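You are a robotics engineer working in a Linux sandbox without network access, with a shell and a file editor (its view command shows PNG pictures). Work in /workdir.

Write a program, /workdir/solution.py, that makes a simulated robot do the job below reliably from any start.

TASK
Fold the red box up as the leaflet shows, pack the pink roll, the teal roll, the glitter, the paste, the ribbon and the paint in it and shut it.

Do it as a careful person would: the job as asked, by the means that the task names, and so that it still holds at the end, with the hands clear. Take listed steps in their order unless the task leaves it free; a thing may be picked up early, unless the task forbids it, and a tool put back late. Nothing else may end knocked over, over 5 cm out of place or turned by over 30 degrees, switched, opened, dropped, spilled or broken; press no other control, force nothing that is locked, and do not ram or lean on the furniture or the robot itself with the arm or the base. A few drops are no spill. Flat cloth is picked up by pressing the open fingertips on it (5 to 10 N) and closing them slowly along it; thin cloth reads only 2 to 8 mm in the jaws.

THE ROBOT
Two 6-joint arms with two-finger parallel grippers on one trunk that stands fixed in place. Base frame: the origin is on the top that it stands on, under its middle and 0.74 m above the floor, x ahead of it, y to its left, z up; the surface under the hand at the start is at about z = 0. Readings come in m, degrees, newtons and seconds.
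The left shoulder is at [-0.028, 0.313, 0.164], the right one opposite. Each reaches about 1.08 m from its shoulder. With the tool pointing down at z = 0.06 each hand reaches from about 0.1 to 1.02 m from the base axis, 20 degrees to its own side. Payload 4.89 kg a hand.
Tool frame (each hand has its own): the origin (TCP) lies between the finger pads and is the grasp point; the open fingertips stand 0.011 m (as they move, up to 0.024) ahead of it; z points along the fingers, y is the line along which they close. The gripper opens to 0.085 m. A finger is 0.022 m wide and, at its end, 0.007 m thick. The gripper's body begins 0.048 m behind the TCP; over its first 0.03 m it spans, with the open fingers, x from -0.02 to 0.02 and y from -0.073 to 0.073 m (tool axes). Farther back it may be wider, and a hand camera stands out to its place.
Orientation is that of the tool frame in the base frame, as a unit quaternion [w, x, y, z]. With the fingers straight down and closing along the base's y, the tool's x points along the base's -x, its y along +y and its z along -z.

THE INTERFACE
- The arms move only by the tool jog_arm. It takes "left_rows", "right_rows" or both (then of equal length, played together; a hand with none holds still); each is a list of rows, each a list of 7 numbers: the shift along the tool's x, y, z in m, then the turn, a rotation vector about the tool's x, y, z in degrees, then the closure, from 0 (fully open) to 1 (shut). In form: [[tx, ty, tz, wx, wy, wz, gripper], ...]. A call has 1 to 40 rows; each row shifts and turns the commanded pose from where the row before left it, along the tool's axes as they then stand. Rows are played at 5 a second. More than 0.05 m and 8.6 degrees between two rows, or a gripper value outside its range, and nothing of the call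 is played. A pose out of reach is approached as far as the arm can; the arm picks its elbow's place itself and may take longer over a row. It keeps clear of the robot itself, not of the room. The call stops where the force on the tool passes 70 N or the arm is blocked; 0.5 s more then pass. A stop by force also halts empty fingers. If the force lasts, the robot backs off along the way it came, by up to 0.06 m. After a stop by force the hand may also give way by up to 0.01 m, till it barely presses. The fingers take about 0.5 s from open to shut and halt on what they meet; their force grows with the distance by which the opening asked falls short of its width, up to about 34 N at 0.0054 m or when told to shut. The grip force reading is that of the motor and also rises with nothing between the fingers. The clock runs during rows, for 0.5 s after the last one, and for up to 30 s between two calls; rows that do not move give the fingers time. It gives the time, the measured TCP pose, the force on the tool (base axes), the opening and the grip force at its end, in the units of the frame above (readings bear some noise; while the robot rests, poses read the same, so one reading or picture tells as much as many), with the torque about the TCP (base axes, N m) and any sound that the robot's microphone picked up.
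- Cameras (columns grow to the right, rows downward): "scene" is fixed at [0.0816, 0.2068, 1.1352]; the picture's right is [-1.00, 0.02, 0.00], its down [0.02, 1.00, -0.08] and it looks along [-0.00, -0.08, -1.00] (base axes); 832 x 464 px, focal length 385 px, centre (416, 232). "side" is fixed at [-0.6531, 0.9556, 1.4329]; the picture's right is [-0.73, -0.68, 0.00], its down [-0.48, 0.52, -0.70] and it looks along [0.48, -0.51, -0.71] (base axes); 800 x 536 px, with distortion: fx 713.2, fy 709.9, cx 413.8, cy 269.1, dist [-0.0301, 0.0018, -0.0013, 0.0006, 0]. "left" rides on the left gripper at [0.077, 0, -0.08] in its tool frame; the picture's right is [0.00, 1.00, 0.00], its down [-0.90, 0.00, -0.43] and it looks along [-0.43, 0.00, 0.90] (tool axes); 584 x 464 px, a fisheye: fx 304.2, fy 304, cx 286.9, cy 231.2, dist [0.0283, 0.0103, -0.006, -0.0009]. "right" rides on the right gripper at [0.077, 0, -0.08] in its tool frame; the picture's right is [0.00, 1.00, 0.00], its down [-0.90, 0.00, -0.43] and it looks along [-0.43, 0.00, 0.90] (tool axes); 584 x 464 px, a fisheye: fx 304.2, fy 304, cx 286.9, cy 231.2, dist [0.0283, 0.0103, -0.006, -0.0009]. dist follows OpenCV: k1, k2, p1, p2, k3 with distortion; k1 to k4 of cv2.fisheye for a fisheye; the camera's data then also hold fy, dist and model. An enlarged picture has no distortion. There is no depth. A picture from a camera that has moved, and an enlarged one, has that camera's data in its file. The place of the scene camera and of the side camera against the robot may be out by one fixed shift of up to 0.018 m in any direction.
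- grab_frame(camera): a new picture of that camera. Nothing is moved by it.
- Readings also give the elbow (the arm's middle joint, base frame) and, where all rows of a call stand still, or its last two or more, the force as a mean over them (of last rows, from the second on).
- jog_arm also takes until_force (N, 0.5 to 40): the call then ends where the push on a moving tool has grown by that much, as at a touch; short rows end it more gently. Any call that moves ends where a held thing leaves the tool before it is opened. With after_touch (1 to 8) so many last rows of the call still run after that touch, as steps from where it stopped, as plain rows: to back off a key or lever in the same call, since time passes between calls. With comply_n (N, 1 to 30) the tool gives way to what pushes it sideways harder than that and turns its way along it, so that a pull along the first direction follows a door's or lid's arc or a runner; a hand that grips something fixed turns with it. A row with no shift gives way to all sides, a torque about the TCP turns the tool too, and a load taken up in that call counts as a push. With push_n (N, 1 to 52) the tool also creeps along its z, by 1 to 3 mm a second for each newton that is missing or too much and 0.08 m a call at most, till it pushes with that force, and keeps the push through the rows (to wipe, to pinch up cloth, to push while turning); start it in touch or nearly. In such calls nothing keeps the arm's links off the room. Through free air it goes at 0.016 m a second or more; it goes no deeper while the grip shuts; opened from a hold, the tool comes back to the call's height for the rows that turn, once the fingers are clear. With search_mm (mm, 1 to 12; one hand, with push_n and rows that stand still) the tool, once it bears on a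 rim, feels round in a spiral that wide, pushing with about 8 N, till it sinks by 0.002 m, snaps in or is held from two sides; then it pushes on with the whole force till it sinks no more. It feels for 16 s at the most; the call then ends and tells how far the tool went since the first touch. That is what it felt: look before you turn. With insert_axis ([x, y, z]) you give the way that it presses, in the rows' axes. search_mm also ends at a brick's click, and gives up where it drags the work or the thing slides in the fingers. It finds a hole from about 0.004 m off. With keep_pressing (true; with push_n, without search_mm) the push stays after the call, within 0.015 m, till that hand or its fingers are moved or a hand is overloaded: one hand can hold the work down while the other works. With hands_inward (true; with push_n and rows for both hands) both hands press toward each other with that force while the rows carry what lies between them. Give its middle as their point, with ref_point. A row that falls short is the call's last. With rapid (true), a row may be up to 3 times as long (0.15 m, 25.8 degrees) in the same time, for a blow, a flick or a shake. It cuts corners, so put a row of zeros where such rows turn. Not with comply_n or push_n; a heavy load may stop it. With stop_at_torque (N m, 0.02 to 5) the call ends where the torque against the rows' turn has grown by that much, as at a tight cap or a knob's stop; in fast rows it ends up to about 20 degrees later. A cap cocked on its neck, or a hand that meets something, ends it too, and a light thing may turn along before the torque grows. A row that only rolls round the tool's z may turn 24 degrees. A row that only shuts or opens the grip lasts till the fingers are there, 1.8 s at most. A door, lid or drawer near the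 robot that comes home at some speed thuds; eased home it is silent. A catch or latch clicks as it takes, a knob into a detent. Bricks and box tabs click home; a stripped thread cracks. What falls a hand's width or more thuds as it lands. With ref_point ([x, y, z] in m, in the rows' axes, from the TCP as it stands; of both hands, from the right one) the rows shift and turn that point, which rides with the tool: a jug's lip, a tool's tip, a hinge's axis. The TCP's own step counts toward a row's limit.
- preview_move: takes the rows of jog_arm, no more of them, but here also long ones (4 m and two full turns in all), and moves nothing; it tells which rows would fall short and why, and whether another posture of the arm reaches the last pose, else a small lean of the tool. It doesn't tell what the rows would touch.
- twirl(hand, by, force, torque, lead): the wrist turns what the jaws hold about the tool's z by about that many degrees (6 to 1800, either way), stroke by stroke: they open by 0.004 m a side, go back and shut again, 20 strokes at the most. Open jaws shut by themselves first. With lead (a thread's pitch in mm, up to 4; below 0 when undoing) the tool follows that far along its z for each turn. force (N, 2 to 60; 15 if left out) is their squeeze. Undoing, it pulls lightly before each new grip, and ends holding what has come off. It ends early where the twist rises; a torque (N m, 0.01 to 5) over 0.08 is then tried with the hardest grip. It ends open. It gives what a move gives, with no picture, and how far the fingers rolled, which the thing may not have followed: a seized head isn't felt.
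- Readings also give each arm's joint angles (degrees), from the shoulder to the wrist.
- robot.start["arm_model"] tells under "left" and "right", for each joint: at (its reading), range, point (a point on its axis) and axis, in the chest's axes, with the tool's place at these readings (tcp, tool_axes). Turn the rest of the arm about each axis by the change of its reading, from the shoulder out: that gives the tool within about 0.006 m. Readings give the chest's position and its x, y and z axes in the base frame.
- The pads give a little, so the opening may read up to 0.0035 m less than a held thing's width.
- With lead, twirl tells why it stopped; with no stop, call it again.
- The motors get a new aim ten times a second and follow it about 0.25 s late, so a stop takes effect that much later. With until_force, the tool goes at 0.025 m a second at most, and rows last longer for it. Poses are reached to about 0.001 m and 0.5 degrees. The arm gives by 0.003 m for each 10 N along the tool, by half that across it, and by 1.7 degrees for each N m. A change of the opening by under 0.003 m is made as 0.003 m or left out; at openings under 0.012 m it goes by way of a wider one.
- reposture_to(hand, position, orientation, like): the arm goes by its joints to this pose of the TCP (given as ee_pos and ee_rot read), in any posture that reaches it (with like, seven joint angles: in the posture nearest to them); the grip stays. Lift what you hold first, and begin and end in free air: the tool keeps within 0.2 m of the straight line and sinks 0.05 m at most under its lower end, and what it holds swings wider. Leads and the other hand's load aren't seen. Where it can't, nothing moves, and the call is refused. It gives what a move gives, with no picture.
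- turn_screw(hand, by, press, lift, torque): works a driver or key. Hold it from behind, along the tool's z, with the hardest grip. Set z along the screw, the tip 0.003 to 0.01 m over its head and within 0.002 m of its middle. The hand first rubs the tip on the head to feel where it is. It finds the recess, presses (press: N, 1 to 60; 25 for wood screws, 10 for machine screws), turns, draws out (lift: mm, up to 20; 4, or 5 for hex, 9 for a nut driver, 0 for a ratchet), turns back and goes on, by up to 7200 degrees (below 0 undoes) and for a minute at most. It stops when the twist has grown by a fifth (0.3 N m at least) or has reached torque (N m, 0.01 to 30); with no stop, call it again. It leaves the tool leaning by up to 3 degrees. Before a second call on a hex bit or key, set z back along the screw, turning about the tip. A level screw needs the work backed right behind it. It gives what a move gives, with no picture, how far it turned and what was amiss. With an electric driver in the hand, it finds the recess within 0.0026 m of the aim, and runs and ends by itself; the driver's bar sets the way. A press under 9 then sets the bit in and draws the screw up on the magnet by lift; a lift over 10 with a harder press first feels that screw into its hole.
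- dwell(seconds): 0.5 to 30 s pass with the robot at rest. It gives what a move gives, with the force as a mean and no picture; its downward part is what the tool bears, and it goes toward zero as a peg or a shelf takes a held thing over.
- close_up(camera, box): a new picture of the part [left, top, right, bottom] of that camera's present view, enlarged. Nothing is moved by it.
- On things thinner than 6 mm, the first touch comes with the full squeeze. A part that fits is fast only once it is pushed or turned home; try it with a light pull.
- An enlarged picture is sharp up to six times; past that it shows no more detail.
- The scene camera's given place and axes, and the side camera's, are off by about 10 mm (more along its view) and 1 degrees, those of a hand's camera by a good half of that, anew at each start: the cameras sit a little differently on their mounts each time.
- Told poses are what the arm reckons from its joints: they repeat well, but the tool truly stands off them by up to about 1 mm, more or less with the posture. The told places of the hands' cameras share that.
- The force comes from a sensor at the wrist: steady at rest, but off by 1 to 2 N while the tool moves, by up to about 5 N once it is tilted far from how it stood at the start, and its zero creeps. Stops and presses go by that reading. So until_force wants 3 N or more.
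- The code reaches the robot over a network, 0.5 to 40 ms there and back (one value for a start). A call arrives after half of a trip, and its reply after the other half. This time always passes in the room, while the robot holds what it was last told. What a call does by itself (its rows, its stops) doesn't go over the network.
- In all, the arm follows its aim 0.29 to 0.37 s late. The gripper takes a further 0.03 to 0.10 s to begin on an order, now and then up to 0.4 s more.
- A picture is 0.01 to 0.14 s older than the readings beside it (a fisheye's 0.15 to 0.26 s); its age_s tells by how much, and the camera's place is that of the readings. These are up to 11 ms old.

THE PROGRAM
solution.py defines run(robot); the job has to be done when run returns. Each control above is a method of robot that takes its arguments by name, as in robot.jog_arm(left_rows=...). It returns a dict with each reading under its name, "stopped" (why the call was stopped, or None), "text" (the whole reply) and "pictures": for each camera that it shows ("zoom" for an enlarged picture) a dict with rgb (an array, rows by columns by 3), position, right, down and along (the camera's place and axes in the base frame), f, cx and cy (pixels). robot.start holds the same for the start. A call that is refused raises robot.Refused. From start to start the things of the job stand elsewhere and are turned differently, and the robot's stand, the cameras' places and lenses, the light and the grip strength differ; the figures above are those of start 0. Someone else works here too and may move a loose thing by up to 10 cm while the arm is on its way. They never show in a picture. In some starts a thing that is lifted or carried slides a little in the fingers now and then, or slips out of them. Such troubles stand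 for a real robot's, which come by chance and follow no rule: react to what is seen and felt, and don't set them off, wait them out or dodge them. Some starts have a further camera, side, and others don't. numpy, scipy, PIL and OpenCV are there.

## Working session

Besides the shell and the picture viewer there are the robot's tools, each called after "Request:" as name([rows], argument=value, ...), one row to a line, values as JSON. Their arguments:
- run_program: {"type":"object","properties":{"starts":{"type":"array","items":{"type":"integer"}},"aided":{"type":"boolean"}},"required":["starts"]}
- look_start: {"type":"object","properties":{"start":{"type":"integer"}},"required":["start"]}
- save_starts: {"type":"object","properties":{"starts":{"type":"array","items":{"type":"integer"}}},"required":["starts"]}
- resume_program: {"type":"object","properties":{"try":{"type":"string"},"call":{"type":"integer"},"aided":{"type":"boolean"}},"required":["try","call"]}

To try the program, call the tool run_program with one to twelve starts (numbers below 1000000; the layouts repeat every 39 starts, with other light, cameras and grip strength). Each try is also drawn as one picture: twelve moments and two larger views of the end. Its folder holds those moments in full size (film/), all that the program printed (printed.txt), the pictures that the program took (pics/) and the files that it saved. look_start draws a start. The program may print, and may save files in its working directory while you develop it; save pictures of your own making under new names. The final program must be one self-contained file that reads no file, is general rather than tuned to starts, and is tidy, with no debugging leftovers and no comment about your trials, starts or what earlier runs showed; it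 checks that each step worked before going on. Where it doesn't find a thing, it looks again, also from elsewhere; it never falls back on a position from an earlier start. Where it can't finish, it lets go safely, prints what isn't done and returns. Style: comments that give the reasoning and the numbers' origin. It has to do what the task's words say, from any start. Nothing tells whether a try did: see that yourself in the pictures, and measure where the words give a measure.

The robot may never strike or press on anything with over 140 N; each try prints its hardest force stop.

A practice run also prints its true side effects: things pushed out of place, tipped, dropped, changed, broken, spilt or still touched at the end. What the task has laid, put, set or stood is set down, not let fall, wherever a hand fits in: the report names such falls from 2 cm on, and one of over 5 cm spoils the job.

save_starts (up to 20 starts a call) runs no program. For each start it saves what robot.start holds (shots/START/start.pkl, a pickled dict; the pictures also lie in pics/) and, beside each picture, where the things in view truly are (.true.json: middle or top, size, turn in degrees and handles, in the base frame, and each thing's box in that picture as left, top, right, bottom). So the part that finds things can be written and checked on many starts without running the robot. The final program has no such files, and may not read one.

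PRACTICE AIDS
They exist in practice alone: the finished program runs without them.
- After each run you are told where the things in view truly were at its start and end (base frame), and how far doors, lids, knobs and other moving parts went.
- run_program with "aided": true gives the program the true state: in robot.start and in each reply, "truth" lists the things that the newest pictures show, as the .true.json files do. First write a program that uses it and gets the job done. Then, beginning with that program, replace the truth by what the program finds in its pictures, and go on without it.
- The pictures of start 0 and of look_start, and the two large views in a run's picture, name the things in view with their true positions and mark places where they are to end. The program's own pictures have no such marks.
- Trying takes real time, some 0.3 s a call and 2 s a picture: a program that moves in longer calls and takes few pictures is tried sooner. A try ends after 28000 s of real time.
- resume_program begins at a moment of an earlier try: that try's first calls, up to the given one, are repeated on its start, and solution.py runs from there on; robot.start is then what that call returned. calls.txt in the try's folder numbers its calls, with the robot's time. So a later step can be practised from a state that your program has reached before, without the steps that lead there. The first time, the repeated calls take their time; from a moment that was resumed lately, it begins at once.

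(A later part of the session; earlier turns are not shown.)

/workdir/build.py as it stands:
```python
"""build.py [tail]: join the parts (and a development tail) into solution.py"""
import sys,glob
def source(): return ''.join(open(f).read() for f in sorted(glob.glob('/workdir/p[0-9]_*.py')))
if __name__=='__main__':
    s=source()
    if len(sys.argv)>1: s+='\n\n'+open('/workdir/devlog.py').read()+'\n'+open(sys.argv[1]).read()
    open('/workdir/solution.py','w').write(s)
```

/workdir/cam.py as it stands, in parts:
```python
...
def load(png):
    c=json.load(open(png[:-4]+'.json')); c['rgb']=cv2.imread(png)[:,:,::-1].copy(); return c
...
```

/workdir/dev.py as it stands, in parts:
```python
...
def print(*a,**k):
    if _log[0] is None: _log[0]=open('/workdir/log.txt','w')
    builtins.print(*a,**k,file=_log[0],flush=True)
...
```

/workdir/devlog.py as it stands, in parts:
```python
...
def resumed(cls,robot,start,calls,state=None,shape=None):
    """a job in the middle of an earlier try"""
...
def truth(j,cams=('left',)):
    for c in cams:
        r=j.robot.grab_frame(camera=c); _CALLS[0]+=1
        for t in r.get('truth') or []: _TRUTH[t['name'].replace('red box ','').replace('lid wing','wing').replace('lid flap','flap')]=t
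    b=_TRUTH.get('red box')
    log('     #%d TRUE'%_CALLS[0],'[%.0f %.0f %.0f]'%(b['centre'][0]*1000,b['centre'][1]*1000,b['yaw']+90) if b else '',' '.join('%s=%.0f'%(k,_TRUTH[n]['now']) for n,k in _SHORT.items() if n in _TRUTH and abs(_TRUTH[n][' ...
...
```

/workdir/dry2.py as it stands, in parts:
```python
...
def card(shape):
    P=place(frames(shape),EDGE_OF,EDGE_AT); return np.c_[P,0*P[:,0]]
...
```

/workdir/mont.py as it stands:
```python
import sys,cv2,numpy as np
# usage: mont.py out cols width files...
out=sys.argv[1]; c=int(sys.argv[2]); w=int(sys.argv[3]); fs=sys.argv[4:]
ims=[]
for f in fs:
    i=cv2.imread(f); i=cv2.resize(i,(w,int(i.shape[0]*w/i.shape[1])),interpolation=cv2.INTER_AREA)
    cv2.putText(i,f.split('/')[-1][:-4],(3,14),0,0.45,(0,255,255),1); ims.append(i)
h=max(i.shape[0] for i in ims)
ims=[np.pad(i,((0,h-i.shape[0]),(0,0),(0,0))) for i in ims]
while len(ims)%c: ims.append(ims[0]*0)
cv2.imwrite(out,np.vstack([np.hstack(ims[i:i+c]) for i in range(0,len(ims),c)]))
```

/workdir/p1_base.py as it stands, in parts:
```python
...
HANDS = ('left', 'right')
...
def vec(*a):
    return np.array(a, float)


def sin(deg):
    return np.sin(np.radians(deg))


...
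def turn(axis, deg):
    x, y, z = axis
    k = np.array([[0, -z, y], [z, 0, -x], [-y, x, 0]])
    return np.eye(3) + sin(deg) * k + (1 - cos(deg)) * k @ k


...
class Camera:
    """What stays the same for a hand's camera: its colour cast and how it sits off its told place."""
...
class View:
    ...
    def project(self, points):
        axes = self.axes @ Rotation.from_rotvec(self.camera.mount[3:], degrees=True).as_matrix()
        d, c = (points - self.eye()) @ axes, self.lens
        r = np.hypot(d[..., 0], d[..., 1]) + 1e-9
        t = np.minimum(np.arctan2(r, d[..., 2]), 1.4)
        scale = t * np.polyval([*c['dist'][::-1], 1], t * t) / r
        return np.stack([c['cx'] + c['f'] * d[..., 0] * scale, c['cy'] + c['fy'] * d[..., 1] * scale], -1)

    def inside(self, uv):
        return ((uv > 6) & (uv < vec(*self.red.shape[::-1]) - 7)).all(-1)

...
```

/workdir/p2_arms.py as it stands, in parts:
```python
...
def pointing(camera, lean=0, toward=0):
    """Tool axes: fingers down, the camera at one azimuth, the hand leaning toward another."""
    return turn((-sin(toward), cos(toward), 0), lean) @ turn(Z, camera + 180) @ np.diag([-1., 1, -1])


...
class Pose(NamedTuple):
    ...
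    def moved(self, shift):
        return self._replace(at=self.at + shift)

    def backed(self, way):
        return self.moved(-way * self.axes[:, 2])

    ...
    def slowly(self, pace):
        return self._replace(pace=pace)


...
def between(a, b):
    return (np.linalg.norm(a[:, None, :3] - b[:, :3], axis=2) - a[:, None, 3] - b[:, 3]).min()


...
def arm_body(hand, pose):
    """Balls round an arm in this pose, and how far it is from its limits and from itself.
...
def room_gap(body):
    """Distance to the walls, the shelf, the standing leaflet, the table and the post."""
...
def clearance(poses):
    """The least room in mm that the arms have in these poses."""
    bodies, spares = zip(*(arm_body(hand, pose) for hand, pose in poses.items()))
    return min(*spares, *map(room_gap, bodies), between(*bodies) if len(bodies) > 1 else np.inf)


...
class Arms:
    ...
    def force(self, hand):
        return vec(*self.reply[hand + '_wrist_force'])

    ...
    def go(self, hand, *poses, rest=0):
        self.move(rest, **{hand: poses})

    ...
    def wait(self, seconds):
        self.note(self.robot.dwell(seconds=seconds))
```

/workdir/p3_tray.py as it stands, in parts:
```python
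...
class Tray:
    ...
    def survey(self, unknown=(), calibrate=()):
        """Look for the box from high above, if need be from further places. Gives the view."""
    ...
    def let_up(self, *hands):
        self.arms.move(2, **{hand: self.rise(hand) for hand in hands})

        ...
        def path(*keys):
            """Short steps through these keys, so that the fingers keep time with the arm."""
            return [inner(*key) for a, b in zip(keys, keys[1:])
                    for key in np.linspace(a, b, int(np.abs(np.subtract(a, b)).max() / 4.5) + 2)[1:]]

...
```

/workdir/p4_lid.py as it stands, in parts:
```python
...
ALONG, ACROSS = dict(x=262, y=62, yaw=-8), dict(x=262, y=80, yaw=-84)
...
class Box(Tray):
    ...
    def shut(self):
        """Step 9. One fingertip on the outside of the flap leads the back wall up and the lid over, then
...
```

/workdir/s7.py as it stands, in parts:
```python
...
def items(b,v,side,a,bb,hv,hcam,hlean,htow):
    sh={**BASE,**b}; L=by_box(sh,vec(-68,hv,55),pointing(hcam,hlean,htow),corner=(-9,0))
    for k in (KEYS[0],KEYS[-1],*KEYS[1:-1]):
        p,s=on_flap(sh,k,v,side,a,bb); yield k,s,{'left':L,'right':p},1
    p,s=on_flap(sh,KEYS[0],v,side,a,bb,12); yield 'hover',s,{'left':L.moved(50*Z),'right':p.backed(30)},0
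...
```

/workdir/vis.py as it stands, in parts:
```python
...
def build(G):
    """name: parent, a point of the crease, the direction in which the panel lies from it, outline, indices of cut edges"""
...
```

Request:
resume_program(try="045_start35", call=211, aided=true)

```text
start 35: the program ran to its end; ended at 444 s after 29 calls; force stops 0; side effects: kit box roll is still touched; kit box lid is still touched; picture: runs/046_start35/film.png
truly, at the start (base frame, m): red box middle [0.16, 0.096, 0.002], turned -93.0 degrees; roll middle [0.047, -0.147, 0.017], turned -88.0 degrees; red box inside top [0.162, 0.096, 0.003], turned -93.0 degrees; roll middle [0.049, -0.223, 0.017], turned -88.0 degrees; glitter middle [0.119, -0.145, 0.018], turned -88.0 degrees; paste middle [0.121, -0.221, 0.018], turned -88.0 degrees; ribbon middle [0.191, -0.142, 0.017], turned -88.0 degrees; paint middle [0.193, -0.218, 0.017], turned -88.0 degrees; red box right lid wing middle [0.347, -0.015, 0.002], turned to 0.0 degrees (shut 90.0, open 0.0); red box lid flap middle [0.436, 0.082, 0.002], turned to 0.0 degrees (shut 90.0, open 0.0); red box lid middle [0.349, 0.086, 0.002], turned to 0.0 degrees (shut 90.0, open 0.0); red box right back ear middle [0.251, -0.021, 0.002], turned to 0.0 degrees (shut 90.0, open 0.0); red box back wall middle [0.257, 0.091, 0.002], turned to -0.0 degrees (shut 90.0, open 0.0); red box left lid wing middle [0.358, 0.187, 0.002], turned to 0.0 degrees (shut 90.0, open 0.0); red box right side middle [0.154, -0.016, 0.002], turned to -0.0 degrees (shut 90.0, open 0.0); red box left back ear middle [0.263, 0.203, 0.002], turned to 0.0 degrees (shut 90.0, open 0.0)
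truly, at the end (base frame, m): red box middle [0.263, 0.061, 0.002], turned -99.0 degrees; roll middle [0.047, -0.147, 0.017], turned -88.0 degrees; red box inside top [0.264, 0.061, 0.003], turned -99.0 degrees; roll middle [0.049, -0.223, 0.017], turned -88.0 degrees; glitter middle [0.119, -0.145, 0.018], turned -88.0 degrees; paste middle [0.121, -0.221, 0.018], turned -88.0 degrees; ribbon middle [0.191, -0.142, 0.017], turned -88.0 degrees; paint middle [0.193, -0.218, 0.017], turned -88.0 degrees; red box wall top middle [0.196, 0.071, 0.053], turned to 79.0 degrees (shut 90.0, open 0.0); red box right front ear middle [0.187, 0.014, 0.027], turned to 90.0 degrees (shut 90.0, open 0.0); red box inner wall middle [0.199, 0.071, 0.029], turned to 101.4 degrees (shut 90.0, open 0.0); red box lid flap middle [0.203, 0.07, 0.025], turned to 83.0 degrees (shut 90.0, open 0.0); red box front wall middle [0.192, 0.072, 0.027], turned to 90.5 degrees (shut 90.0, open 0.0); red box lid middle [0.27, 0.06, 0.049], turned to 95.2 degrees (shut 90.0, open 0.0); red box right lid wing middle [0.255, -0.022, 0.03], turned to 88.0 degrees (shut 90.0, open 0.0); red box right side middle [0.25, -0.025, 0.027], turned to 89.8 degrees (shut 90.0, open 0.0)
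truly, parts that move: red box right lid wing turns from 90 (shut) to 0 (open) degrees: 0 at the start, 0 to 88 on the way, 88 at the end; red box lid flap turns from 90 (shut) to 0 (open) degrees: 0 at the start, -4.3 to 97.1 on the way, 83 at the end; red box lid turns from 90 (shut) to 0 (open) degrees: 0 at the start, 0 to 95.2 on the way, 95.2 at the end; red box right back ear turns from 90 (shut) to 0 (open) degrees: 0 at the start, 0 to 83.9 on the way, 83.7 at the end; red box back wall turns from 90 (shut) to 0 (open) degrees: -0 at the start, -0 to -0 on the way, -0 at the end; red box left lid wing turns from 90 (shut) to 0 (open) degrees: 0 at the start, 0 to 87.4 on the way, 87.4 at the end; red box right side turns from 90 (shut) to 0 (open) degrees: -0 at the start, -0 to 89.8 on the way, 89.8 at the end; red box left back ear turns from 90 (shut) to 0 (open) degrees: 0 at the start, 0 to 83.9 on the way, 83.7 at the end
TROUBLE the card is not under the finger
```

```bash
cd /workdir && cat runs/$(ls runs | tail -1)/log.txt
```

```text
#212 415s shut:937 l(-76.8 49.2 102.8) F(-0.2 -0.2 0.2) w0.0 | r(242.4 -52.3 169.2) F(0.9 -0.1 -0.2) w0.0  
  #214 LOOK shut:938 ok 217 0.01 263.3 62.0 -8.5 [262 61 -9] Ls=89[89] Rs=89 Rb=80 Lb=80[84] Rf=90 Lf=90[90] F=90[90] T=81[77] I=99[102] B=29 Lid=14[5] Fl=50[55] Rw=83[85] Lw=80
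#215 419s press:633 l(-76.1 48.6 53.1) F(-2.1 1.4 23.9) w0.0 | r(235.6 -30.1 132.3) F(0.5 -0.0 -0.4) w0.0  
#216 423s shut:942 l(-76.0 48.5 53.1) F(-2.2 1.6 23.3) w0.0 | r(30.8 -23.3 192.8) F(0.9 -0.3 1.5) w0.0  
     #218 TRUE [262 61 -9] Ls=89 Rf=90 F=90 T=77 I=102 Lid=16 Fl=64 Rw=85 Lw=84
#219 426s shut:942 l(-76.0 48.5 53.1) F(-1.8 1.7 23.5) w0.0 | r(-39.2 -24.4 148.5) F(-0.4 1.1 2.8) w0.0  
     #221 TRUE [262 61 -9] Ls=89 F=90 T=77 I=102 Lid=45 Fl=76 Rw=85 Lw=84
#222 428s shut:942 l(-75.8 48.4 53.1) F(-1.7 1.0 23.5) w0.0 | r(-55.2 -27.3 116.3) F(-1.4 1.1 3.0) w0.0  
     #224 TRUE [262 61 -9] Ls=89 F=90 T=77 I=102 Lid=64 Fl=83 Rw=87 Lw=87
#225 430s shut:942 l(-75.8 48.4 53.1) F(-1.3 0.8 23.0) w0.0 | r(-62.9 -28.8 92.0) F(-2.4 -0.1 1.9) w0.0  
     #227 TRUE [262 61 -9] Rf=90 F=90 T=77 I=102 Lid=71 Fl=95 Rw=87 Lw=87
#228 432s shut:942 l(-75.7 48.3 53.1) F(-1.4 0.6 23.1) w0.0 | r(-69.8 -29.8 61.1) F(-3.6 0.4 0.8) w0.0  
     #230 TRUE [263 61 -9] Rf=90 F=90 T=77 I=102 Lid=82 Fl=96 Rw=87 Lw=87
#231 435s shut:946 l(-75.7 48.3 53.1) F(-1.3 0.6 23.0) w0.0 | r(-47.1 -25.6 101.9) F(-0.1 0.6 -0.8) w0.0  
     #233 TRUE [263 61 -9] Ls=89 Rf=90 F=90 T=77 I=102 Lid=82 Fl=94 Lw=87
#234 438s shut:948 l(-75.6 48.3 53.0) F(-2.1 1.3 22.1) w0.0 | r(-47.0 -25.3 62.3) F(-0.6 0.5 1.3) w0.0  
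#235 440s press:633 l(-75.6 48.3 53.0) F(-1.9 1.3 21.7) w0.0 | r(-47.1 -25.4 53.5) F(0.0 0.6 1.6) w0.0  
#236 441s press:640 l(-75.6 48.3 53.0) F(-1.6 1.4 21.9) w0.0 | r(-46.7 -25.5 51.7) F(-0.2 0.7 5.4) w0.0  
#237 442s press:640 l(-75.6 48.3 53.0) F(-1.5 1.1 21.4) w0.0 | r(-46.8 -25.8 50.2) F(-0.7 -0.4 9.4) w0.0  
#238 444s press:640 l(-75.6 48.3 53.0) F(-1.4 1.2 21.6) w0.0 | r(-46.8 -25.8 50.1) F(-1.2 -0.4 12.6) w0.0  
TROUBLE the card is not under the finger
     #240 TRUE [263 61 -9] Rs=90 Rf=90 F=90 T=79 I=101 Lid=95 Fl=83 Rw=88
```

```bash
cd /workdir && cat > t3.py <<'E'
def run(robot):
    j=resumed(Box,robot,35,234,'046_start35/state_214.pkl'); arms=j.arms
    j.locked=True
    arms.aim['left']=arms.aim['left'].moved(-6*Z)
    truth(j,['right'])
    arms.go('right',arms.aim['right'].moved(-9*Z).slowly(3),rest=2); truth(j,['right'])
    arms.wait(3)
    arms.go('right',arms.aim['right'].moved(20*Z).slowly(3),rest=2); truth(j,['right'])
    arms.wait(5); truth(j,['right'])
    arms.go('right',arms.aim['right'].moved(-24*Z).slowly(3),rest=2); truth(j,['right'])
    arms.wait(3)
    j.let_up(*HANDS); truth(j,HANDS)
    arms.wait(15); truth(j,HANDS)
    j.shape.update({'back wall': 88, 'flap': 85, 'left back ear': 90, 'right back ear': 90})
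    j.survey({'lid': range(93, 20, -4)})
E
python3 build.py t3.py
```

```text
(no output)
```

Request:
resume_program(try="046_start35", call=234, aided=true)

```text
start 35: the program crashed; ended at 489 s after 23 calls; force stops 0; side effects: none; picture: runs/047_start35/film.png
truly, at the start (base frame, m): red box middle [0.16, 0.096, 0.002], turned -93.0 degrees; roll middle [0.047, -0.147, 0.017], turned -88.0 degrees; red box inside top [0.162, 0.096, 0.003], turned -93.0 degrees; roll middle [0.049, -0.223, 0.017], turned -88.0 degrees; glitter middle [0.119, -0.145, 0.018], turned -88.0 degrees; paste middle [0.121, -0.221, 0.018], turned -88.0 degrees; ribbon middle [0.191, -0.142, 0.017], turned -88.0 degrees; paint middle [0.193, -0.218, 0.017], turned -88.0 degrees; red box right lid wing middle [0.347, -0.015, 0.002], turned to 0.0 degrees (shut 90.0, open 0.0); red box lid flap middle [0.436, 0.082, 0.002], turned to 0.0 degrees (shut 90.0, open 0.0); red box lid middle [0.349, 0.086, 0.002], turned to 0.0 degrees (shut 90.0, open 0.0); red box right back ear middle [0.251, -0.021, 0.002], turned to 0.0 degrees (shut 90.0, open 0.0); red box back wall middle [0.257, 0.091, 0.002], turned to -0.0 degrees (shut 90.0, open 0.0); red box left lid wing middle [0.358, 0.187, 0.002], turned to 0.0 degrees (shut 90.0, open 0.0); red box right side middle [0.154, -0.016, 0.002], turned to -0.0 degrees (shut 90.0, open 0.0); red box left back ear middle [0.263, 0.203, 0.002], turned to 0.0 degrees (shut 90.0, open 0.0)
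truly, at the end (base frame, m): red box middle [0.263, 0.061, 0.002], turned -99.0 degrees; roll middle [0.047, -0.147, 0.017], turned -88.0 degrees; red box inside top [0.265, 0.061, 0.003], turned -99.0 degrees; roll middle [0.049, -0.223, 0.017], turned -88.0 degrees; glitter middle [0.119, -0.145, 0.018], turned -88.0 degrees; paste middle [0.121, -0.221, 0.018], turned -88.0 degrees; ribbon middle [0.191, -0.142, 0.017], turned -88.0 degrees; paint middle [0.193, -0.218, 0.017], turned -88.0 degrees; red box lid middle [0.27, 0.06, 0.05], turned to 94.5 degrees (shut 90.0, open 0.0); red box wall top middle [0.195, 0.071, 0.053], turned to 79.0 degrees (shut 90.0, open 0.0); red box left lid wing middle [0.28, 0.142, 0.031], turned to 88.0 degrees (shut 90.0, open 0.0); red box left side middle [0.276, 0.147, 0.027], turned to 89.6 degrees (shut 90.0, open 0.0); red box inner wall middle [0.198, 0.071, 0.029], turned to 101.3 degrees (shut 90.0, open 0.0); red box lid flap middle [0.203, 0.07, 0.027], turned to 83.7 degrees (shut 90.0, open 0.0); red box front wall middle [0.192, 0.072, 0.027], turned to 89.6 degrees (shut 90.0, open 0.0); red box back wall middle [0.335, 0.05, 0.027], turned to 87.6 degrees (shut 90.0, open 0.0)
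truly, parts that move: red box right lid wing turns from 90 (shut) to 0 (open) degrees: 0 at the start, 0 to 88 on the way, 88 at the end; red box lid flap turns from 90 (shut) to 0 (open) degrees: 0 at the start, 0 to 96 on the way, 83.7 at the end; red box lid turns from 90 (shut) to 0 (open) degrees: 0 at the start, 0 to 94.6 on the way, 94.5 at the end; red box right back ear turns from 90 (shut) to 0 (open) degrees: 0 at the start, 0 to 89.4 on the way, 89.4 at the end; red box back wall turns from 90 (shut) to 0 (open) degrees: -0 at the start, -0 to 87.6 on the way, 87.6 at the end; red box left lid wing turns from 90 (shut) to 0 (open) degrees: 0 at the start, 0 to 88 on the way, 88 at the end; red box right side turns from 90 (shut) to 0 (open) degrees: -0 at the start, -0 to 89.6 on the way, 89.6 at the end; red box left back ear turns from 90 (shut) to 0 (open) degrees: 0 at the start, 0 to 83.7 on the way, 83.7 at the end
Traceback (most recent call last):
  File "solution.py", line 1046, in run
    j.survey({'lid': range(93, 20, -4)})
    ~~~~~~~~^^^^^^^^^^^^^^^^^^^^^^^^^^^^
  File "solution.py", line 573, in survey
    raise Trouble('the box is not to be seen')
<run_path>.Trouble: the box is not to be seen
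```

```bash
cd /workdir && cat runs/$(ls runs | tail -1)/log.txt
```

```text
     #235 TRUE [263 61 -9] Rs=89 Rf=90 F=90 T=78 I=102 Lid=90 Fl=88 Rw=88
#236 440s run:1037 l(-75.7 48.2 53.1) F(-2.0 1.2 21.9) w0.0 | r(-47.1 -25.6 53.7) F(-0.0 0.9 1.5) w0.0  
     #237 TRUE [263 61 -9] Rs=90 Rf=90 F=90 T=79 I=101 Lid=94 Fl=84 Rw=88
#238 443s run:1038 l(-75.5 48.1 53.1) F(-1.8 1.3 22.0) w0.0 | r(-47.1 -25.7 53.5) F(0.2 0.7 0.9) w0.0  
#239 446s run:1039 l(-75.5 48.1 53.1) F(-1.2 1.2 21.6) w0.0 | r(-46.6 -25.8 72.6) F(0.3 0.1 -1.2) w0.0  
     #240 TRUE [263 61 -9] Rs=90 Rf=90 F=90 T=79 I=101 Lid=94 Fl=84 Rw=88
#241 451s run:1040 l(-75.4 48.0 53.1) F(-1.0 1.1 21.6) w0.0 | r(-46.6 -25.8 72.6) F(0.4 0.4 -1.3) w0.0  
     #242 TRUE [263 61 -9] Rs=90 Rf=90 F=90 T=79 I=101 Lid=94 Fl=84 Rw=88
#243 454s run:1041 l(-75.4 48.0 53.1) F(-1.0 0.7 21.3) w0.0 | r(-46.9 -25.6 51.7) F(-0.4 -0.3 6.0) w0.0  
     #244 TRUE [263 61 -9] Rs=90 Rf=90 F=90 T=79 I=101 Lid=95 Fl=84 Rw=88
#245 458s run:1042 l(-75.4 48.0 53.1) F(-0.9 0.6 21.3) w0.0 | r(-46.8 -25.6 51.7) F(-0.0 -0.4 5.7) w0.0  
#246 460s run:1043 l(-77.1 48.9 104.5) F(0.2 -0.3 -0.3) w0.0 | r(-47.1 -26.1 108.7) F(0.0 0.0 -1.0) w0.0  
     #248 TRUE [263 61 -9] Rs=90 Rf=90 F=90 T=79 I=101 Lid=94 Fl=84 Rw=88
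#249 475s run:1044 l(-77.1 48.9 104.5) F(0.4 -0.2 -0.3) w0.0 | r(-47.0 -26.1 108.6) F(0.3 0.0 -0.9) w0.0  
     #251 TRUE [263 61 -9] Rs=90 Rf=90 F=90 T=79 I=101 Lid=94 Fl=84 Rw=88
#252 479s survey:567 l(13.7 -40.7 225.3) F(0.4 -0.2 0.0) w85.0 | r(231.5 -291.5 216.0) F(-0.9 0.5 -0.1) w0.0  
  #253 LOOK survey:570 BAD 97 0.14 258.3 83.0 -10.5 [263 61 -9] Ls=89 Rs=89[90] Rb=90[89] Lb=90 Rf=90[90] Lf=90 F=90 T=81[79] I=99[101] B=88[88] Lid=14[94] Fl=85 Rw=83[88] Lw=80
#254 484s survey:567 l(-12.7 -126.2 255.7) F(0.6 -0.2 -0.1) w85.0 | r(231.5 -291.6 216.0) F(-0.4 0.6 -0.2) w0.0  
  #255 LOOK survey:570 BAD 149 0.15 268.3 88.0 -10.5 [263 61 -9] Ls=89 Rs=89[90] Rb=90[89] Lb=90 Rf=90[90] Lf=90 F=90 T=81[79] I=99[101] B=88 Lid=14[94] Fl=85[84] Rw=83[88] Lw=80
#256 489s survey:567 l(-19.0 44.7 277.0) F(0.9 -0.5 0.0) w85.0 | r(231.5 -291.5 216.0) F(-0.8 0.7 -0.1) w0.0  
  #257 LOOK survey:570 BAD 126 0.14 257.3 46.0 -8.5 [263 61 -9] Ls=89[90] Rs=89 Rb=90 Lb=90 Rf=90 Lf=90 F=90[90] T=81[79] I=99[101] B=88[88] Lid=14[94] Fl=85[84] Rw=83 Lw=80[88]
```

```bash
cd /workdir
ls runs/047_start35/film runs/047_start35/pics | tr '\n' ' '; cd runs/047_start35/pics; python3 /workdir/mont.py /tmp/m.png 3 584 $(ls *.png | tail -5) ../film/$(ls ../film | tail -1)
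```

```text
runs/047_start35/film: 00_408s.png 01_408s.png 02_430s.png 03_430s.png 04_430s.png 05_454s.png 06_454s.png 07_479s.png 08_479s.png 09_479s.png 10_489s.png 11_489s.png  runs/047_start35/pics: 283_right.json 283_right.png 285_right.json 285_right.png 288_right.json 288_right.png 290_right.json 290_right.png 293_right.json 293_right.png 296_left.json 296_left.png 297_right.json 297_right.png 299_left.json 299_left.png 300_right.json 300_right.png 303_left.json 303_left.png 305_left.json 305_left.png 307_left.json 307_left.png 
```

View /tmp/m.png

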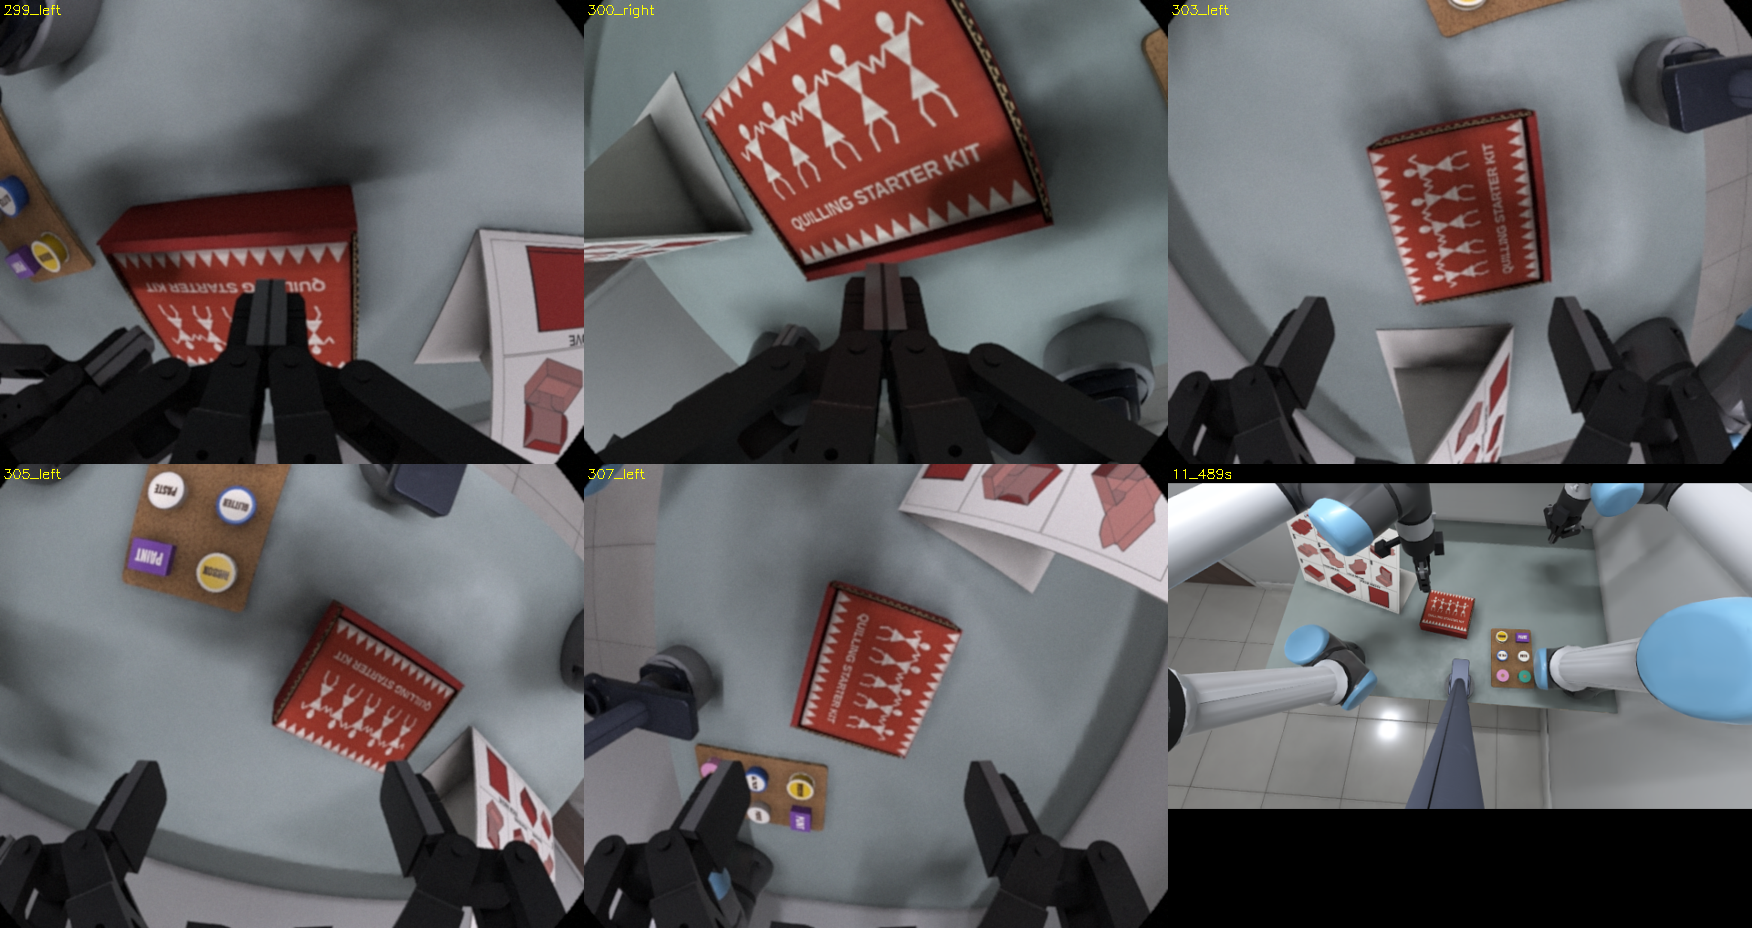

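```bash
cd /workdir && cat > s8.py <<'E'
from s5 import *
import time
SLOT={'pink':(-72,38),'teal':(-72,-38),'glitter':(0,38),'paste':(0,-38),'ribbon':(72,38),'paint':(72,-38)}
def at(k,n):
    x,y,a=env.BOARD[k]; return vec(x,y,0)+turn(Z,a)@vec(*SLOT[n],0)
def grasp(p,cam,lean): 
    ax=pointing(cam,lean,cam); return Pose(p+Z*(11+11*abs(sin(lean)))-ax[:,2]*22,ax,56)
def best(p,R,cams=range(-60,300,15),leans=(0,-10,10,-20,20,-30)):
    out=[]
    for c in cams:
        for l in leans:
            g=grasp(p,c,l); out.append((round(min(clearance({'left':g,'right':R}),clearance({'left':g.backed(70),'right':R}))),c,l))
    return sorted(out,reverse=True)
if __name__=='__main__':
    print(env.BOARD.min(0),env.BOARD.max(0))
    P=np.array([at(k,'teal') for k in range(39)]); print(P.min(0),P.max(0)); P=np.array([at(k,'pink') for k in range(39)]); print(P.min(0),P.max(0))
    t=time.time(); res=[]
    for x in(380,450,520,590):
        for y in(-330,-260,-190,-120):
            for z,l in((100,0),(100,25),(200,25),(200,50)):
                R=Pose(vec(x,y,z),pointing(-40,l,-140)); c0=clearance({'right':R})
                if c0<15: continue
                r=[best(p,R,(-30,0,30,60,150,180,210,240),(0,-15,15,-25,25))[0] for p in(vec(48,-225,0),vec(48,-145,0),vec(120,-222,0),vec(200,-222,0))]
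                res.append((min(q[0] for q in r),x,y,z,l,round(c0),r))
    for r in sorted(res,reverse=True)[:14]: print(r)
    print(time.time()-t)
E
python3 s8.py
```

```text
[ 120. -187.  -13.] [ 148. -172.   13.]
[  45.52464238 -238.44507675    0.        ] [  81.14716923 -195.39993418    0.        ]
[  44.64568558 -164.39295183    0.        ] [  83.14674549 -121.06071652    0.        ]
(22, 450, -120, 100, 0, 55, [(22, 30, 25), (45, 180, -25), (45, 60, 25), (36, 150, 15)])
(16, 380, -120, 100, 0, 55, [(16, 30, 25), (32, 180, -15), (28, 60, 15), (45, 150, 15)])
(15, 520, -120, 100, 0, 55, [(15, 30, 25), (45, 180, -25), (45, 60, 25), (45, 240, -15)])
(11, 590, -120, 100, 0, 55, [(11, 60, 25), (45, 0, 25), (45, 60, 25), (45, 240, -15)])
(11, 450, -120, 200, 25, 50, [(11, 60, 25), (28, 210, -25), (45, 60, 25), (45, 150, 15)])
(11, 450, -120, 100, 25, 55, [(11, 60, 25), (31, 180, -25), (45, 60, 25), (41, 150, 15)])
(11, 380, -120, 200, 25, 23, [(11, 60, 25), (23, 210, -25), (23, 240, -25), (22, 0, -25)])
(10, 380, -190, 100, 0, 55, [(10, 60, 25), (28, 210, -25), (45, 60, 25), (45, 150, 15)])
(9, 380, -120, 100, 25, 55, [(11, 60, 25), (28, 210, -25), (16, 240, -25), (9, 150, 25)])
(9, 380, -330, 200, 25, 15, [(10, 60, 25), (15, 240, -25), (9, 60, 25), (15, 60, 25)])
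(9, 380, -330, 100, 25, 15, [(10, 60, 25), (15, 240, -25), (9, 60, 25), (15, 60, 25)])
(7, 520, -120, 200, 25, 48, [(7, 60, 25), (40, 180, -25), (45, 60, 25), (45, 240, -25)])
(7, 520, -120, 100, 25, 55, [(7, 60, 25), (40, 180, -25), (45, 60, 25), (43, 240, 0)])
(6, 380, -120, 200, 50, 32, [(6, 60, 25), (28, 210, -25), (32, 60, 25), (9, 150, 25)])
30.915966272354126
```

```bash
cd /workdir && cat > s9.py <<'E'
from s8 import *
sh={**T,'left wing':84,'right wing':84,'back wall':36,'lid':5,'flap':56,'x':262,'y':62,'yaw':-8}
C=card(sh)
def bodies(p,cams,leans):
    out=[]
    for c in cams:
        for l in leans:
            g=grasp(p,c,l); (b,s),(b2,s2)=arm_body('left',g),arm_body('left',g.backed(60)); own=min(s,s2,room_gap(b),room_gap(b2))
            if own>12: out.append((own,c,l,np.vstack([b[-34:],b2[-34:]])))
    return out
P=[vec(52,-236,0),vec(46,-210,0),vec(48,-160,0),vec(120,-225,0),vec(215,-230,0)]
B=[bodies(p,(-30,0,20,40,60,80,150,180,200,220,240,260),(0,-12,12,-22,22)) for p in P]
inbox=[arm_body('left',Pose(vec(270,y,30),pointing(c,l,c),50))[0] for y,c,l in((118,-98,22),(6,82,22),(30,172,0),(30,-8,22))]
rng=np.random.default_rng(int(sys.argv[1])); t=time.time(); res=[]
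while time.time()-t<90:
    q=(rng.integers(300,620),rng.integers(-260,60),rng.integers(60,480),rng.integers(-200,20),rng.integers(0,60),rng.integers(-180,180))
    R=Pose(vec(*q[:3]),pointing(*q[3:])); b,s=arm_body('right',R); c0=min(s,room_gap(b),between(b,C))
    if c0<25 or min(between(b,x) for x in inbox)<30: continue
    r=[]
    for L in B:
        r.append(max((round(min(o,between(b,x))),c,l) for o,c,l,x in L))
        if r[-1][0]<8: break
    else: res.append((min(x[0] for x in r),*map(int,q),round(c0),r))
for r in sorted(res,reverse=True)[:8]: print(r)
E
for i in 1 2; do OMP_NUM_THREADS=1 python3 s9.py $i > /tmp/s9_$i.txt & done; wait; cat /tmp/s9_*.txt
```

```text
(45, 540, -123, 317, -87, 53, 144, 27, [(45, 40, 22), (45, 20, 22), (45, 180, -22), (45, 260, -12), (45, 260, -12)])
(45, 537, -122, 211, -5, 45, 120, 53, [(45, 40, 22), (45, 20, 22), (45, 180, -22), (45, 260, -12), (45, 260, -12)])
(45, 525, -79, 269, -1, 37, 148, 53, [(45, 40, 22), (45, 20, 22), (45, 180, -22), (45, 260, -12), (45, 260, -12)])
(45, 512, 52, 308, -96, 38, 161, 44, [(45, 40, 22), (45, 20, 22), (45, 180, -22), (45, 260, -12), (45, 260, -12)])
(45, 504, 11, 347, -143, 52, 164, 48, [(45, 40, 22), (45, 180, -22), (45, 180, -22), (45, 260, -12), (45, 260, -12)])
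(45, 500, -37, 307, -1, 49, 155, 35, [(45, 40, 22), (45, 20, 22), (45, 180, -22), (45, 260, -12), (45, 260, -12)])
(45, 495, -108, 317, 14, 42, 127, 38, [(45, 40, 22), (45, 20, 22), (45, 180, -22), (45, 260, -12), (45, 260, -12)])
(45, 493, -62, 371, -176, 44, 178, 49, [(45, 40, 22), (45, 20, 22), (45, 180, -22), (45, 260, -12), (45, 260, -12)])
(45, 597, -110, 239, -172, 53, 129, 44, [(45, 40, 22), (45, 20, 22), (45, 180, -22), (45, 240, -22), (45, 260, -12)])
(45, 567, -24, 255, -143, 54, 127, 27, [(45, 40, 22), (45, 20, 22), (45, 180, -22), (45, 240, -22), (45, 260, -12)])
(45, 566, -67, 309, 1, 51, 150, 32, [(45, 40, 22), (45, 20, 22), (45, 180, -22), (45, 260, -12), (45, 260, -12)])
(45, 564, -40, 198, -19, 32, 137, 35, [(45, 40, 22), (45, 20, 22), (45, 180, -22), (45, 240, -22), (45, 260, -12)])
(45, 559, -91, 231, -192, 46, 124, 38, [(45, 40, 22), (45, 20, 22), (45, 180, -22), (45, 260, -12), (45, 260, -12)])
(45, 553, 12, 215, -116, 37, 143, 46, [(45, 40, 22), (45, 20, 22), (45, 180, -22), (45, 240, -12), (45, 260, -12)])
(45, 545, -64, 238, -24, 45, 165, 55, [(45, 40, 22), (45, 20, 22), (45, 180, -22), (45, 260, -12), (45, 180, 12)])
(45, 526, 49, 198, 6, 23, 162, 51, [(45, 40, 22), (45, 20, 22), (45, 180, -22), (45, 260, -12), (45, 260, -12)])
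```

```bash
cd /workdir && cat > /tmp/g.py <<'E'
import sys,os; sys.path.insert(0,'/workdir'); os.chdir('/workdir')
import build,pickle,glob
exec(build.source())
tiles=[]
for f in sorted(glob.glob('runs/031_start*/views.pkl'))[:12]:
    start,vs=pickle.load(open(f,'rb'))
    if not tiles: print([(h,np.round(p['position'],2),len(t)) for h,p,t in vs]); print([t for t in vs[0][2] if 'box' not in t['name']][:3])
    h,p,t=vs[0]; v=View(p,Camera(start['pictures'][h]))
    gx,gy=np.meshgrid(np.arange(260,-10,-0.7),np.arange(-70,-290,-0.7),indexing='ij'); uv=v.project(np.stack([gx,gy,26+0*gx],-1)).astype(np.float32)
    tiles.append(np.clip(cv2.remap(v.rgb,uv,None,cv2.INTER_LINEAR),0,255).astype(np.uint8))
cv2.imwrite('/tmp/m.png',np.vstack([np.hstack(tiles[i:i+6]) for i in(0,6)])[...,::-1])
E
python3 /tmp/g.py
```

```text
[('left', array([ 0.27, -0.05,  0.32]), 16), ('left', array([ 0.17, -0.23,  0.27]), 16), ('left', array([ 0.14, -0.24,  0.24]), 16)]
[{'name': 'roll', 'centre': [0.048, -0.142, 0.017], 'size': [0.042, 0.042, 0.018], 'yaw': -90.0, 'tilt': 0, 'foot_top_z': [0.008, 0.026]}, {'name': 'roll', 'centre': [0.048, -0.218, 0.017], 'size': [0.042, 0.042, 0.018], 'yaw': -90.0, 'tilt': 0, 'foot_top_z': [0.008, 0.026]}, {'name': 'glitter', 'centre': [0.12, -0.142, 0.018], 'size': [0.039, 0.039, 0.019], 'yaw': -90.0, 'tilt': 0, 'foot_top_z': [0.008, 0.027]}]
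```

View /tmp/m.png

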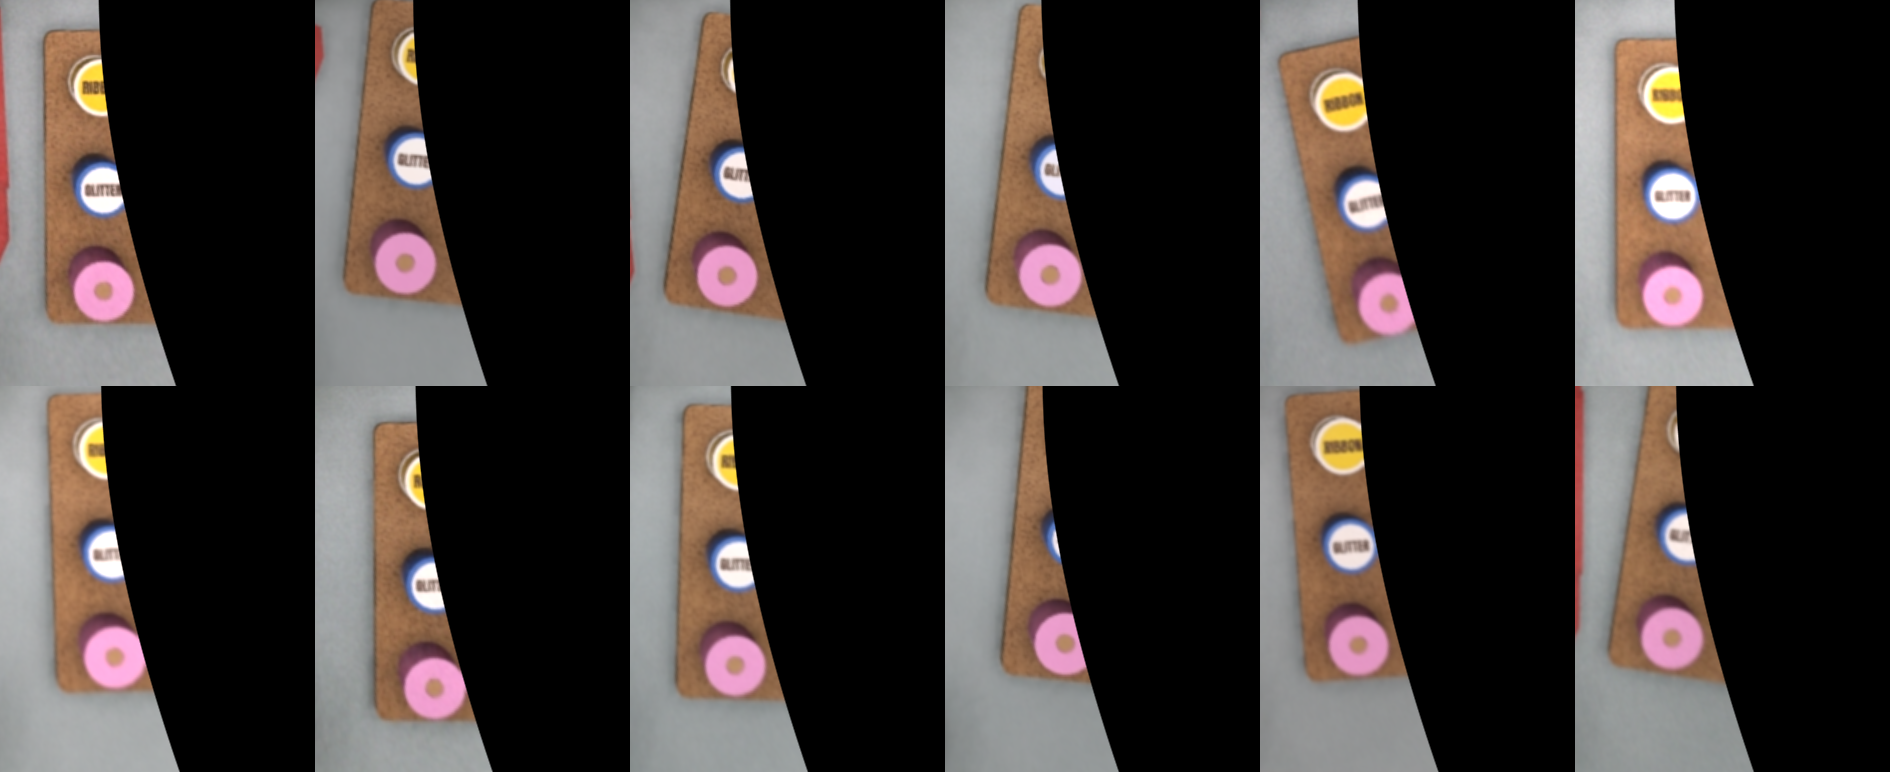

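```bash
cd /workdir && sed -i 's/h,p,t=vs\[0\]/h,p,t=vs[1+len(tiles)%2]/' /tmp/g.py && python3 /tmp/g.py >/dev/null
```

```text
(no output)
```

View /tmp/m.png

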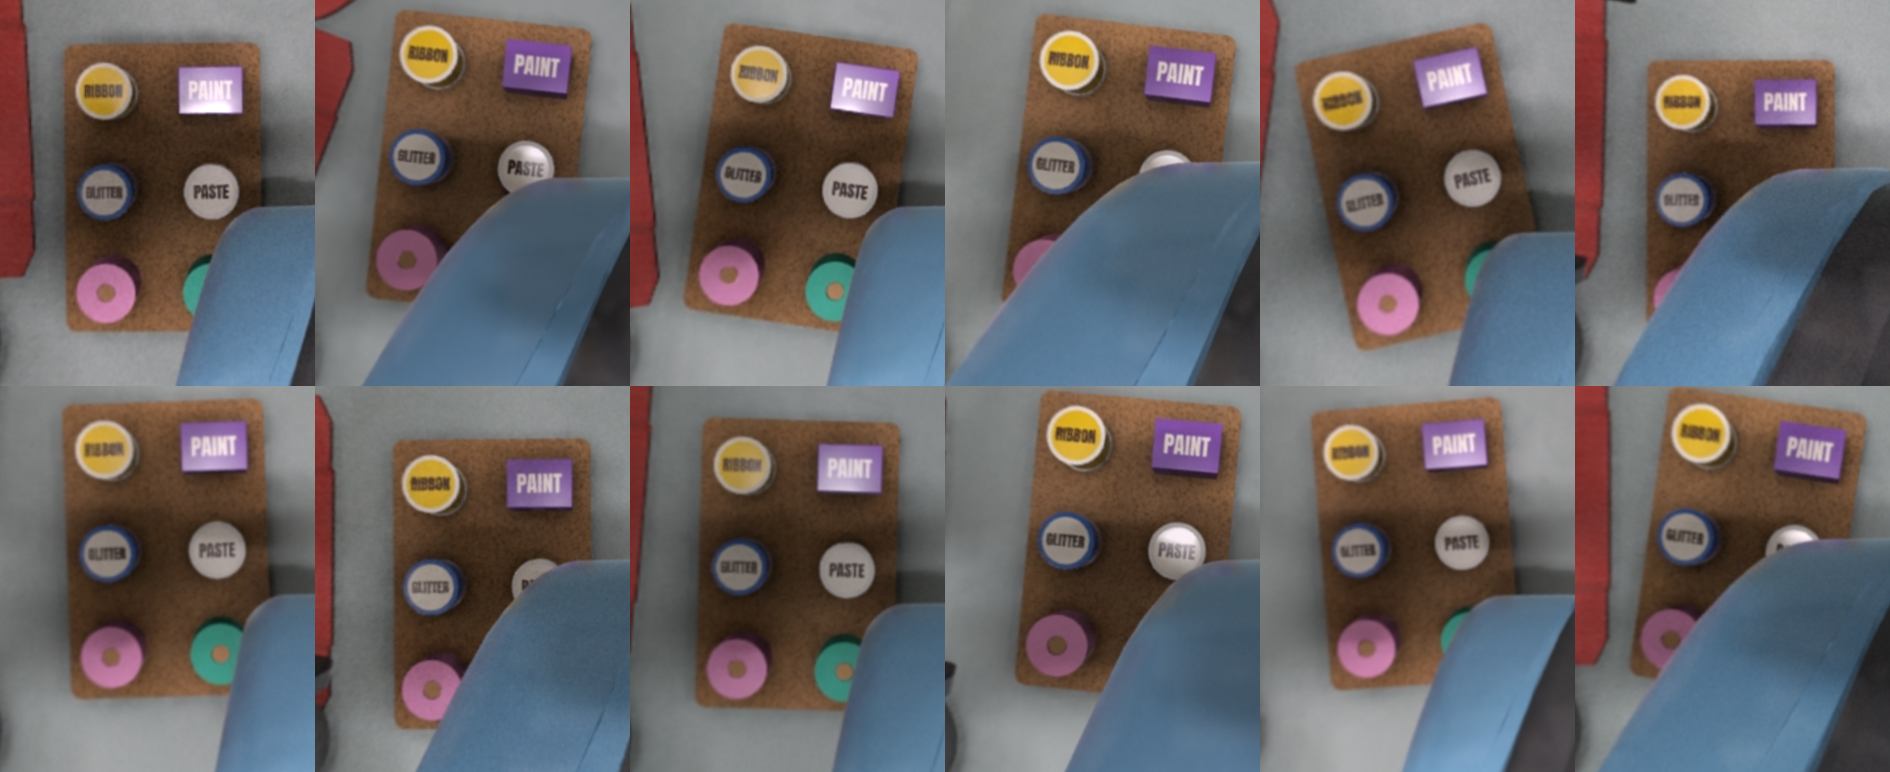

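```bash
cd /workdir && cat > /tmp/g2.py <<'E'
import sys,os; sys.path.insert(0,'/workdir'); os.chdir('/workdir')
import build,pickle,glob
exec(build.source())
np.set_printoptions(linewidth=200,precision=2,suppress=True)
prof={}
for f in sorted(glob.glob('runs/031_start*/views.pkl')):
    start,vs=pickle.load(open(f,'rb'))
    for h,p,T in vs[:2]:
        v=View(p,Camera(start['pictures'][h]))
        for t in T:
            if 'box' in t['name'] or 'board' in t['name'] or 'leaf' in t['name']: continue
            n=t['name'] if t['name']!='roll' else ('pink' if t['centre'][1]>-0.18 else 'teal')
            c=vec(*t['centre'][:2],t['foot_top_z'][1])*1000
            gx,gy=np.meshgrid(np.arange(-30,31),np.arange(-30,31),indexing='ij'); uv=v.project(np.stack([gx,gy,0*gx],-1)+c).astype(np.float32)
            if not v.inside(uv).all(): continue
            im=cv2.remap(v.rgb,uv,None,cv2.INTER_LINEAR); hsv=cv2.cvtColor(im,cv2.COLOR_RGB2HSV); r=np.hypot(gx,gy)
            ring={'pink':(9,15),'teal':(9,15),'ribbon':(8,13),'paint':(9,14),'paste':(9,14),'glitter':(15,20)}[n]; m=(r>ring[0])&(r<ring[1])
            if n=='glitter': m&=im[...,2]>1.3*im[...,0]
            if m.sum(): prof.setdefault(n,[]).append(np.median(hsv[m],0))
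            prof.setdefault('cork',[]).append(np.median(hsv[(r>28)],0))
for n,a in prof.items(): a=np.array(a); print(n,len(a),'H',np.percentile(a[:,0],(0,10,50,90,100)),'S',np.percentile(a[:,1],(0,10,50,90,100)),'V',np.percentile(a[:,2],(0,10,50,90,100)))
E
python3 /tmp/g2.py; python3 - <<'E'
import json,glob
S={}
for f in glob.glob('/workdir/shots/*/pics/*.true.json'):
    for t in json.load(open(f))['things']:
        if 'box' not in t['name']: S.setdefault(t['name'],set()).add(tuple(t.get('size',())))
print(S)
E
```

```text
pink 12 H [325.45 325.66 326.59 328.82 329.53] S [0.35 0.35 0.36 0.37 0.37] V [125.23 136.71 177.07 194.95 195.82]
cork 72 H [ 24.7   25.55  26.78 158.96 208.02] S [0.15 0.37 0.51 0.54 0.56] V [ 56.68  66.15  98.69 120.17 140.35]
teal 12 H [164.97 166.1  168.8  209.09 209.43] S [0.36 0.38 0.52 0.55 0.57] V [119.09 125.3  140.38 145.73 152.82]
glitter 12 H [223.11 224.27 226.05 228.06 228.22] S [0.32 0.33 0.36 0.42 0.45] V [73.41 79.88 85.16 93.76 94.27]
paste 12 H [14.49 16.48 19.38 22.99 23.94] S [0.08 0.09 0.1  0.11 0.11] V [126.46 139.04 149.81 167.66 174.58]
ribbon 12 H [36.04 38.26 40.26 42.04 42.08] S [0.4  0.45 0.58 0.66 0.68] V [167.29 172.57 194.78 205.84 209.04]
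paint 12 H [274.85 275.07 279.57 289.2  293.55] S [0.09 0.1  0.17 0.24 0.25] V [188.77 198.21 209.45 236.65 247.07]
{'roll': {(0.042, 0.042, 0.018)}, 'glitter': {(0.039, 0.039, 0.019)}, 'paste': {(0.039, 0.039, 0.019)}, 'ribbon': {(0.04, 0.04, 0.018)}, 'paint': {(0.046, 0.034, 0.018)}, 'crimper leaflet': {(0.42, 0.193, 0.265)}, 'board of kit goods': {(0.15, 0.22, 0.008)}, 'doll leaflet': {(0.42, 0.193, 0.265)}}
```

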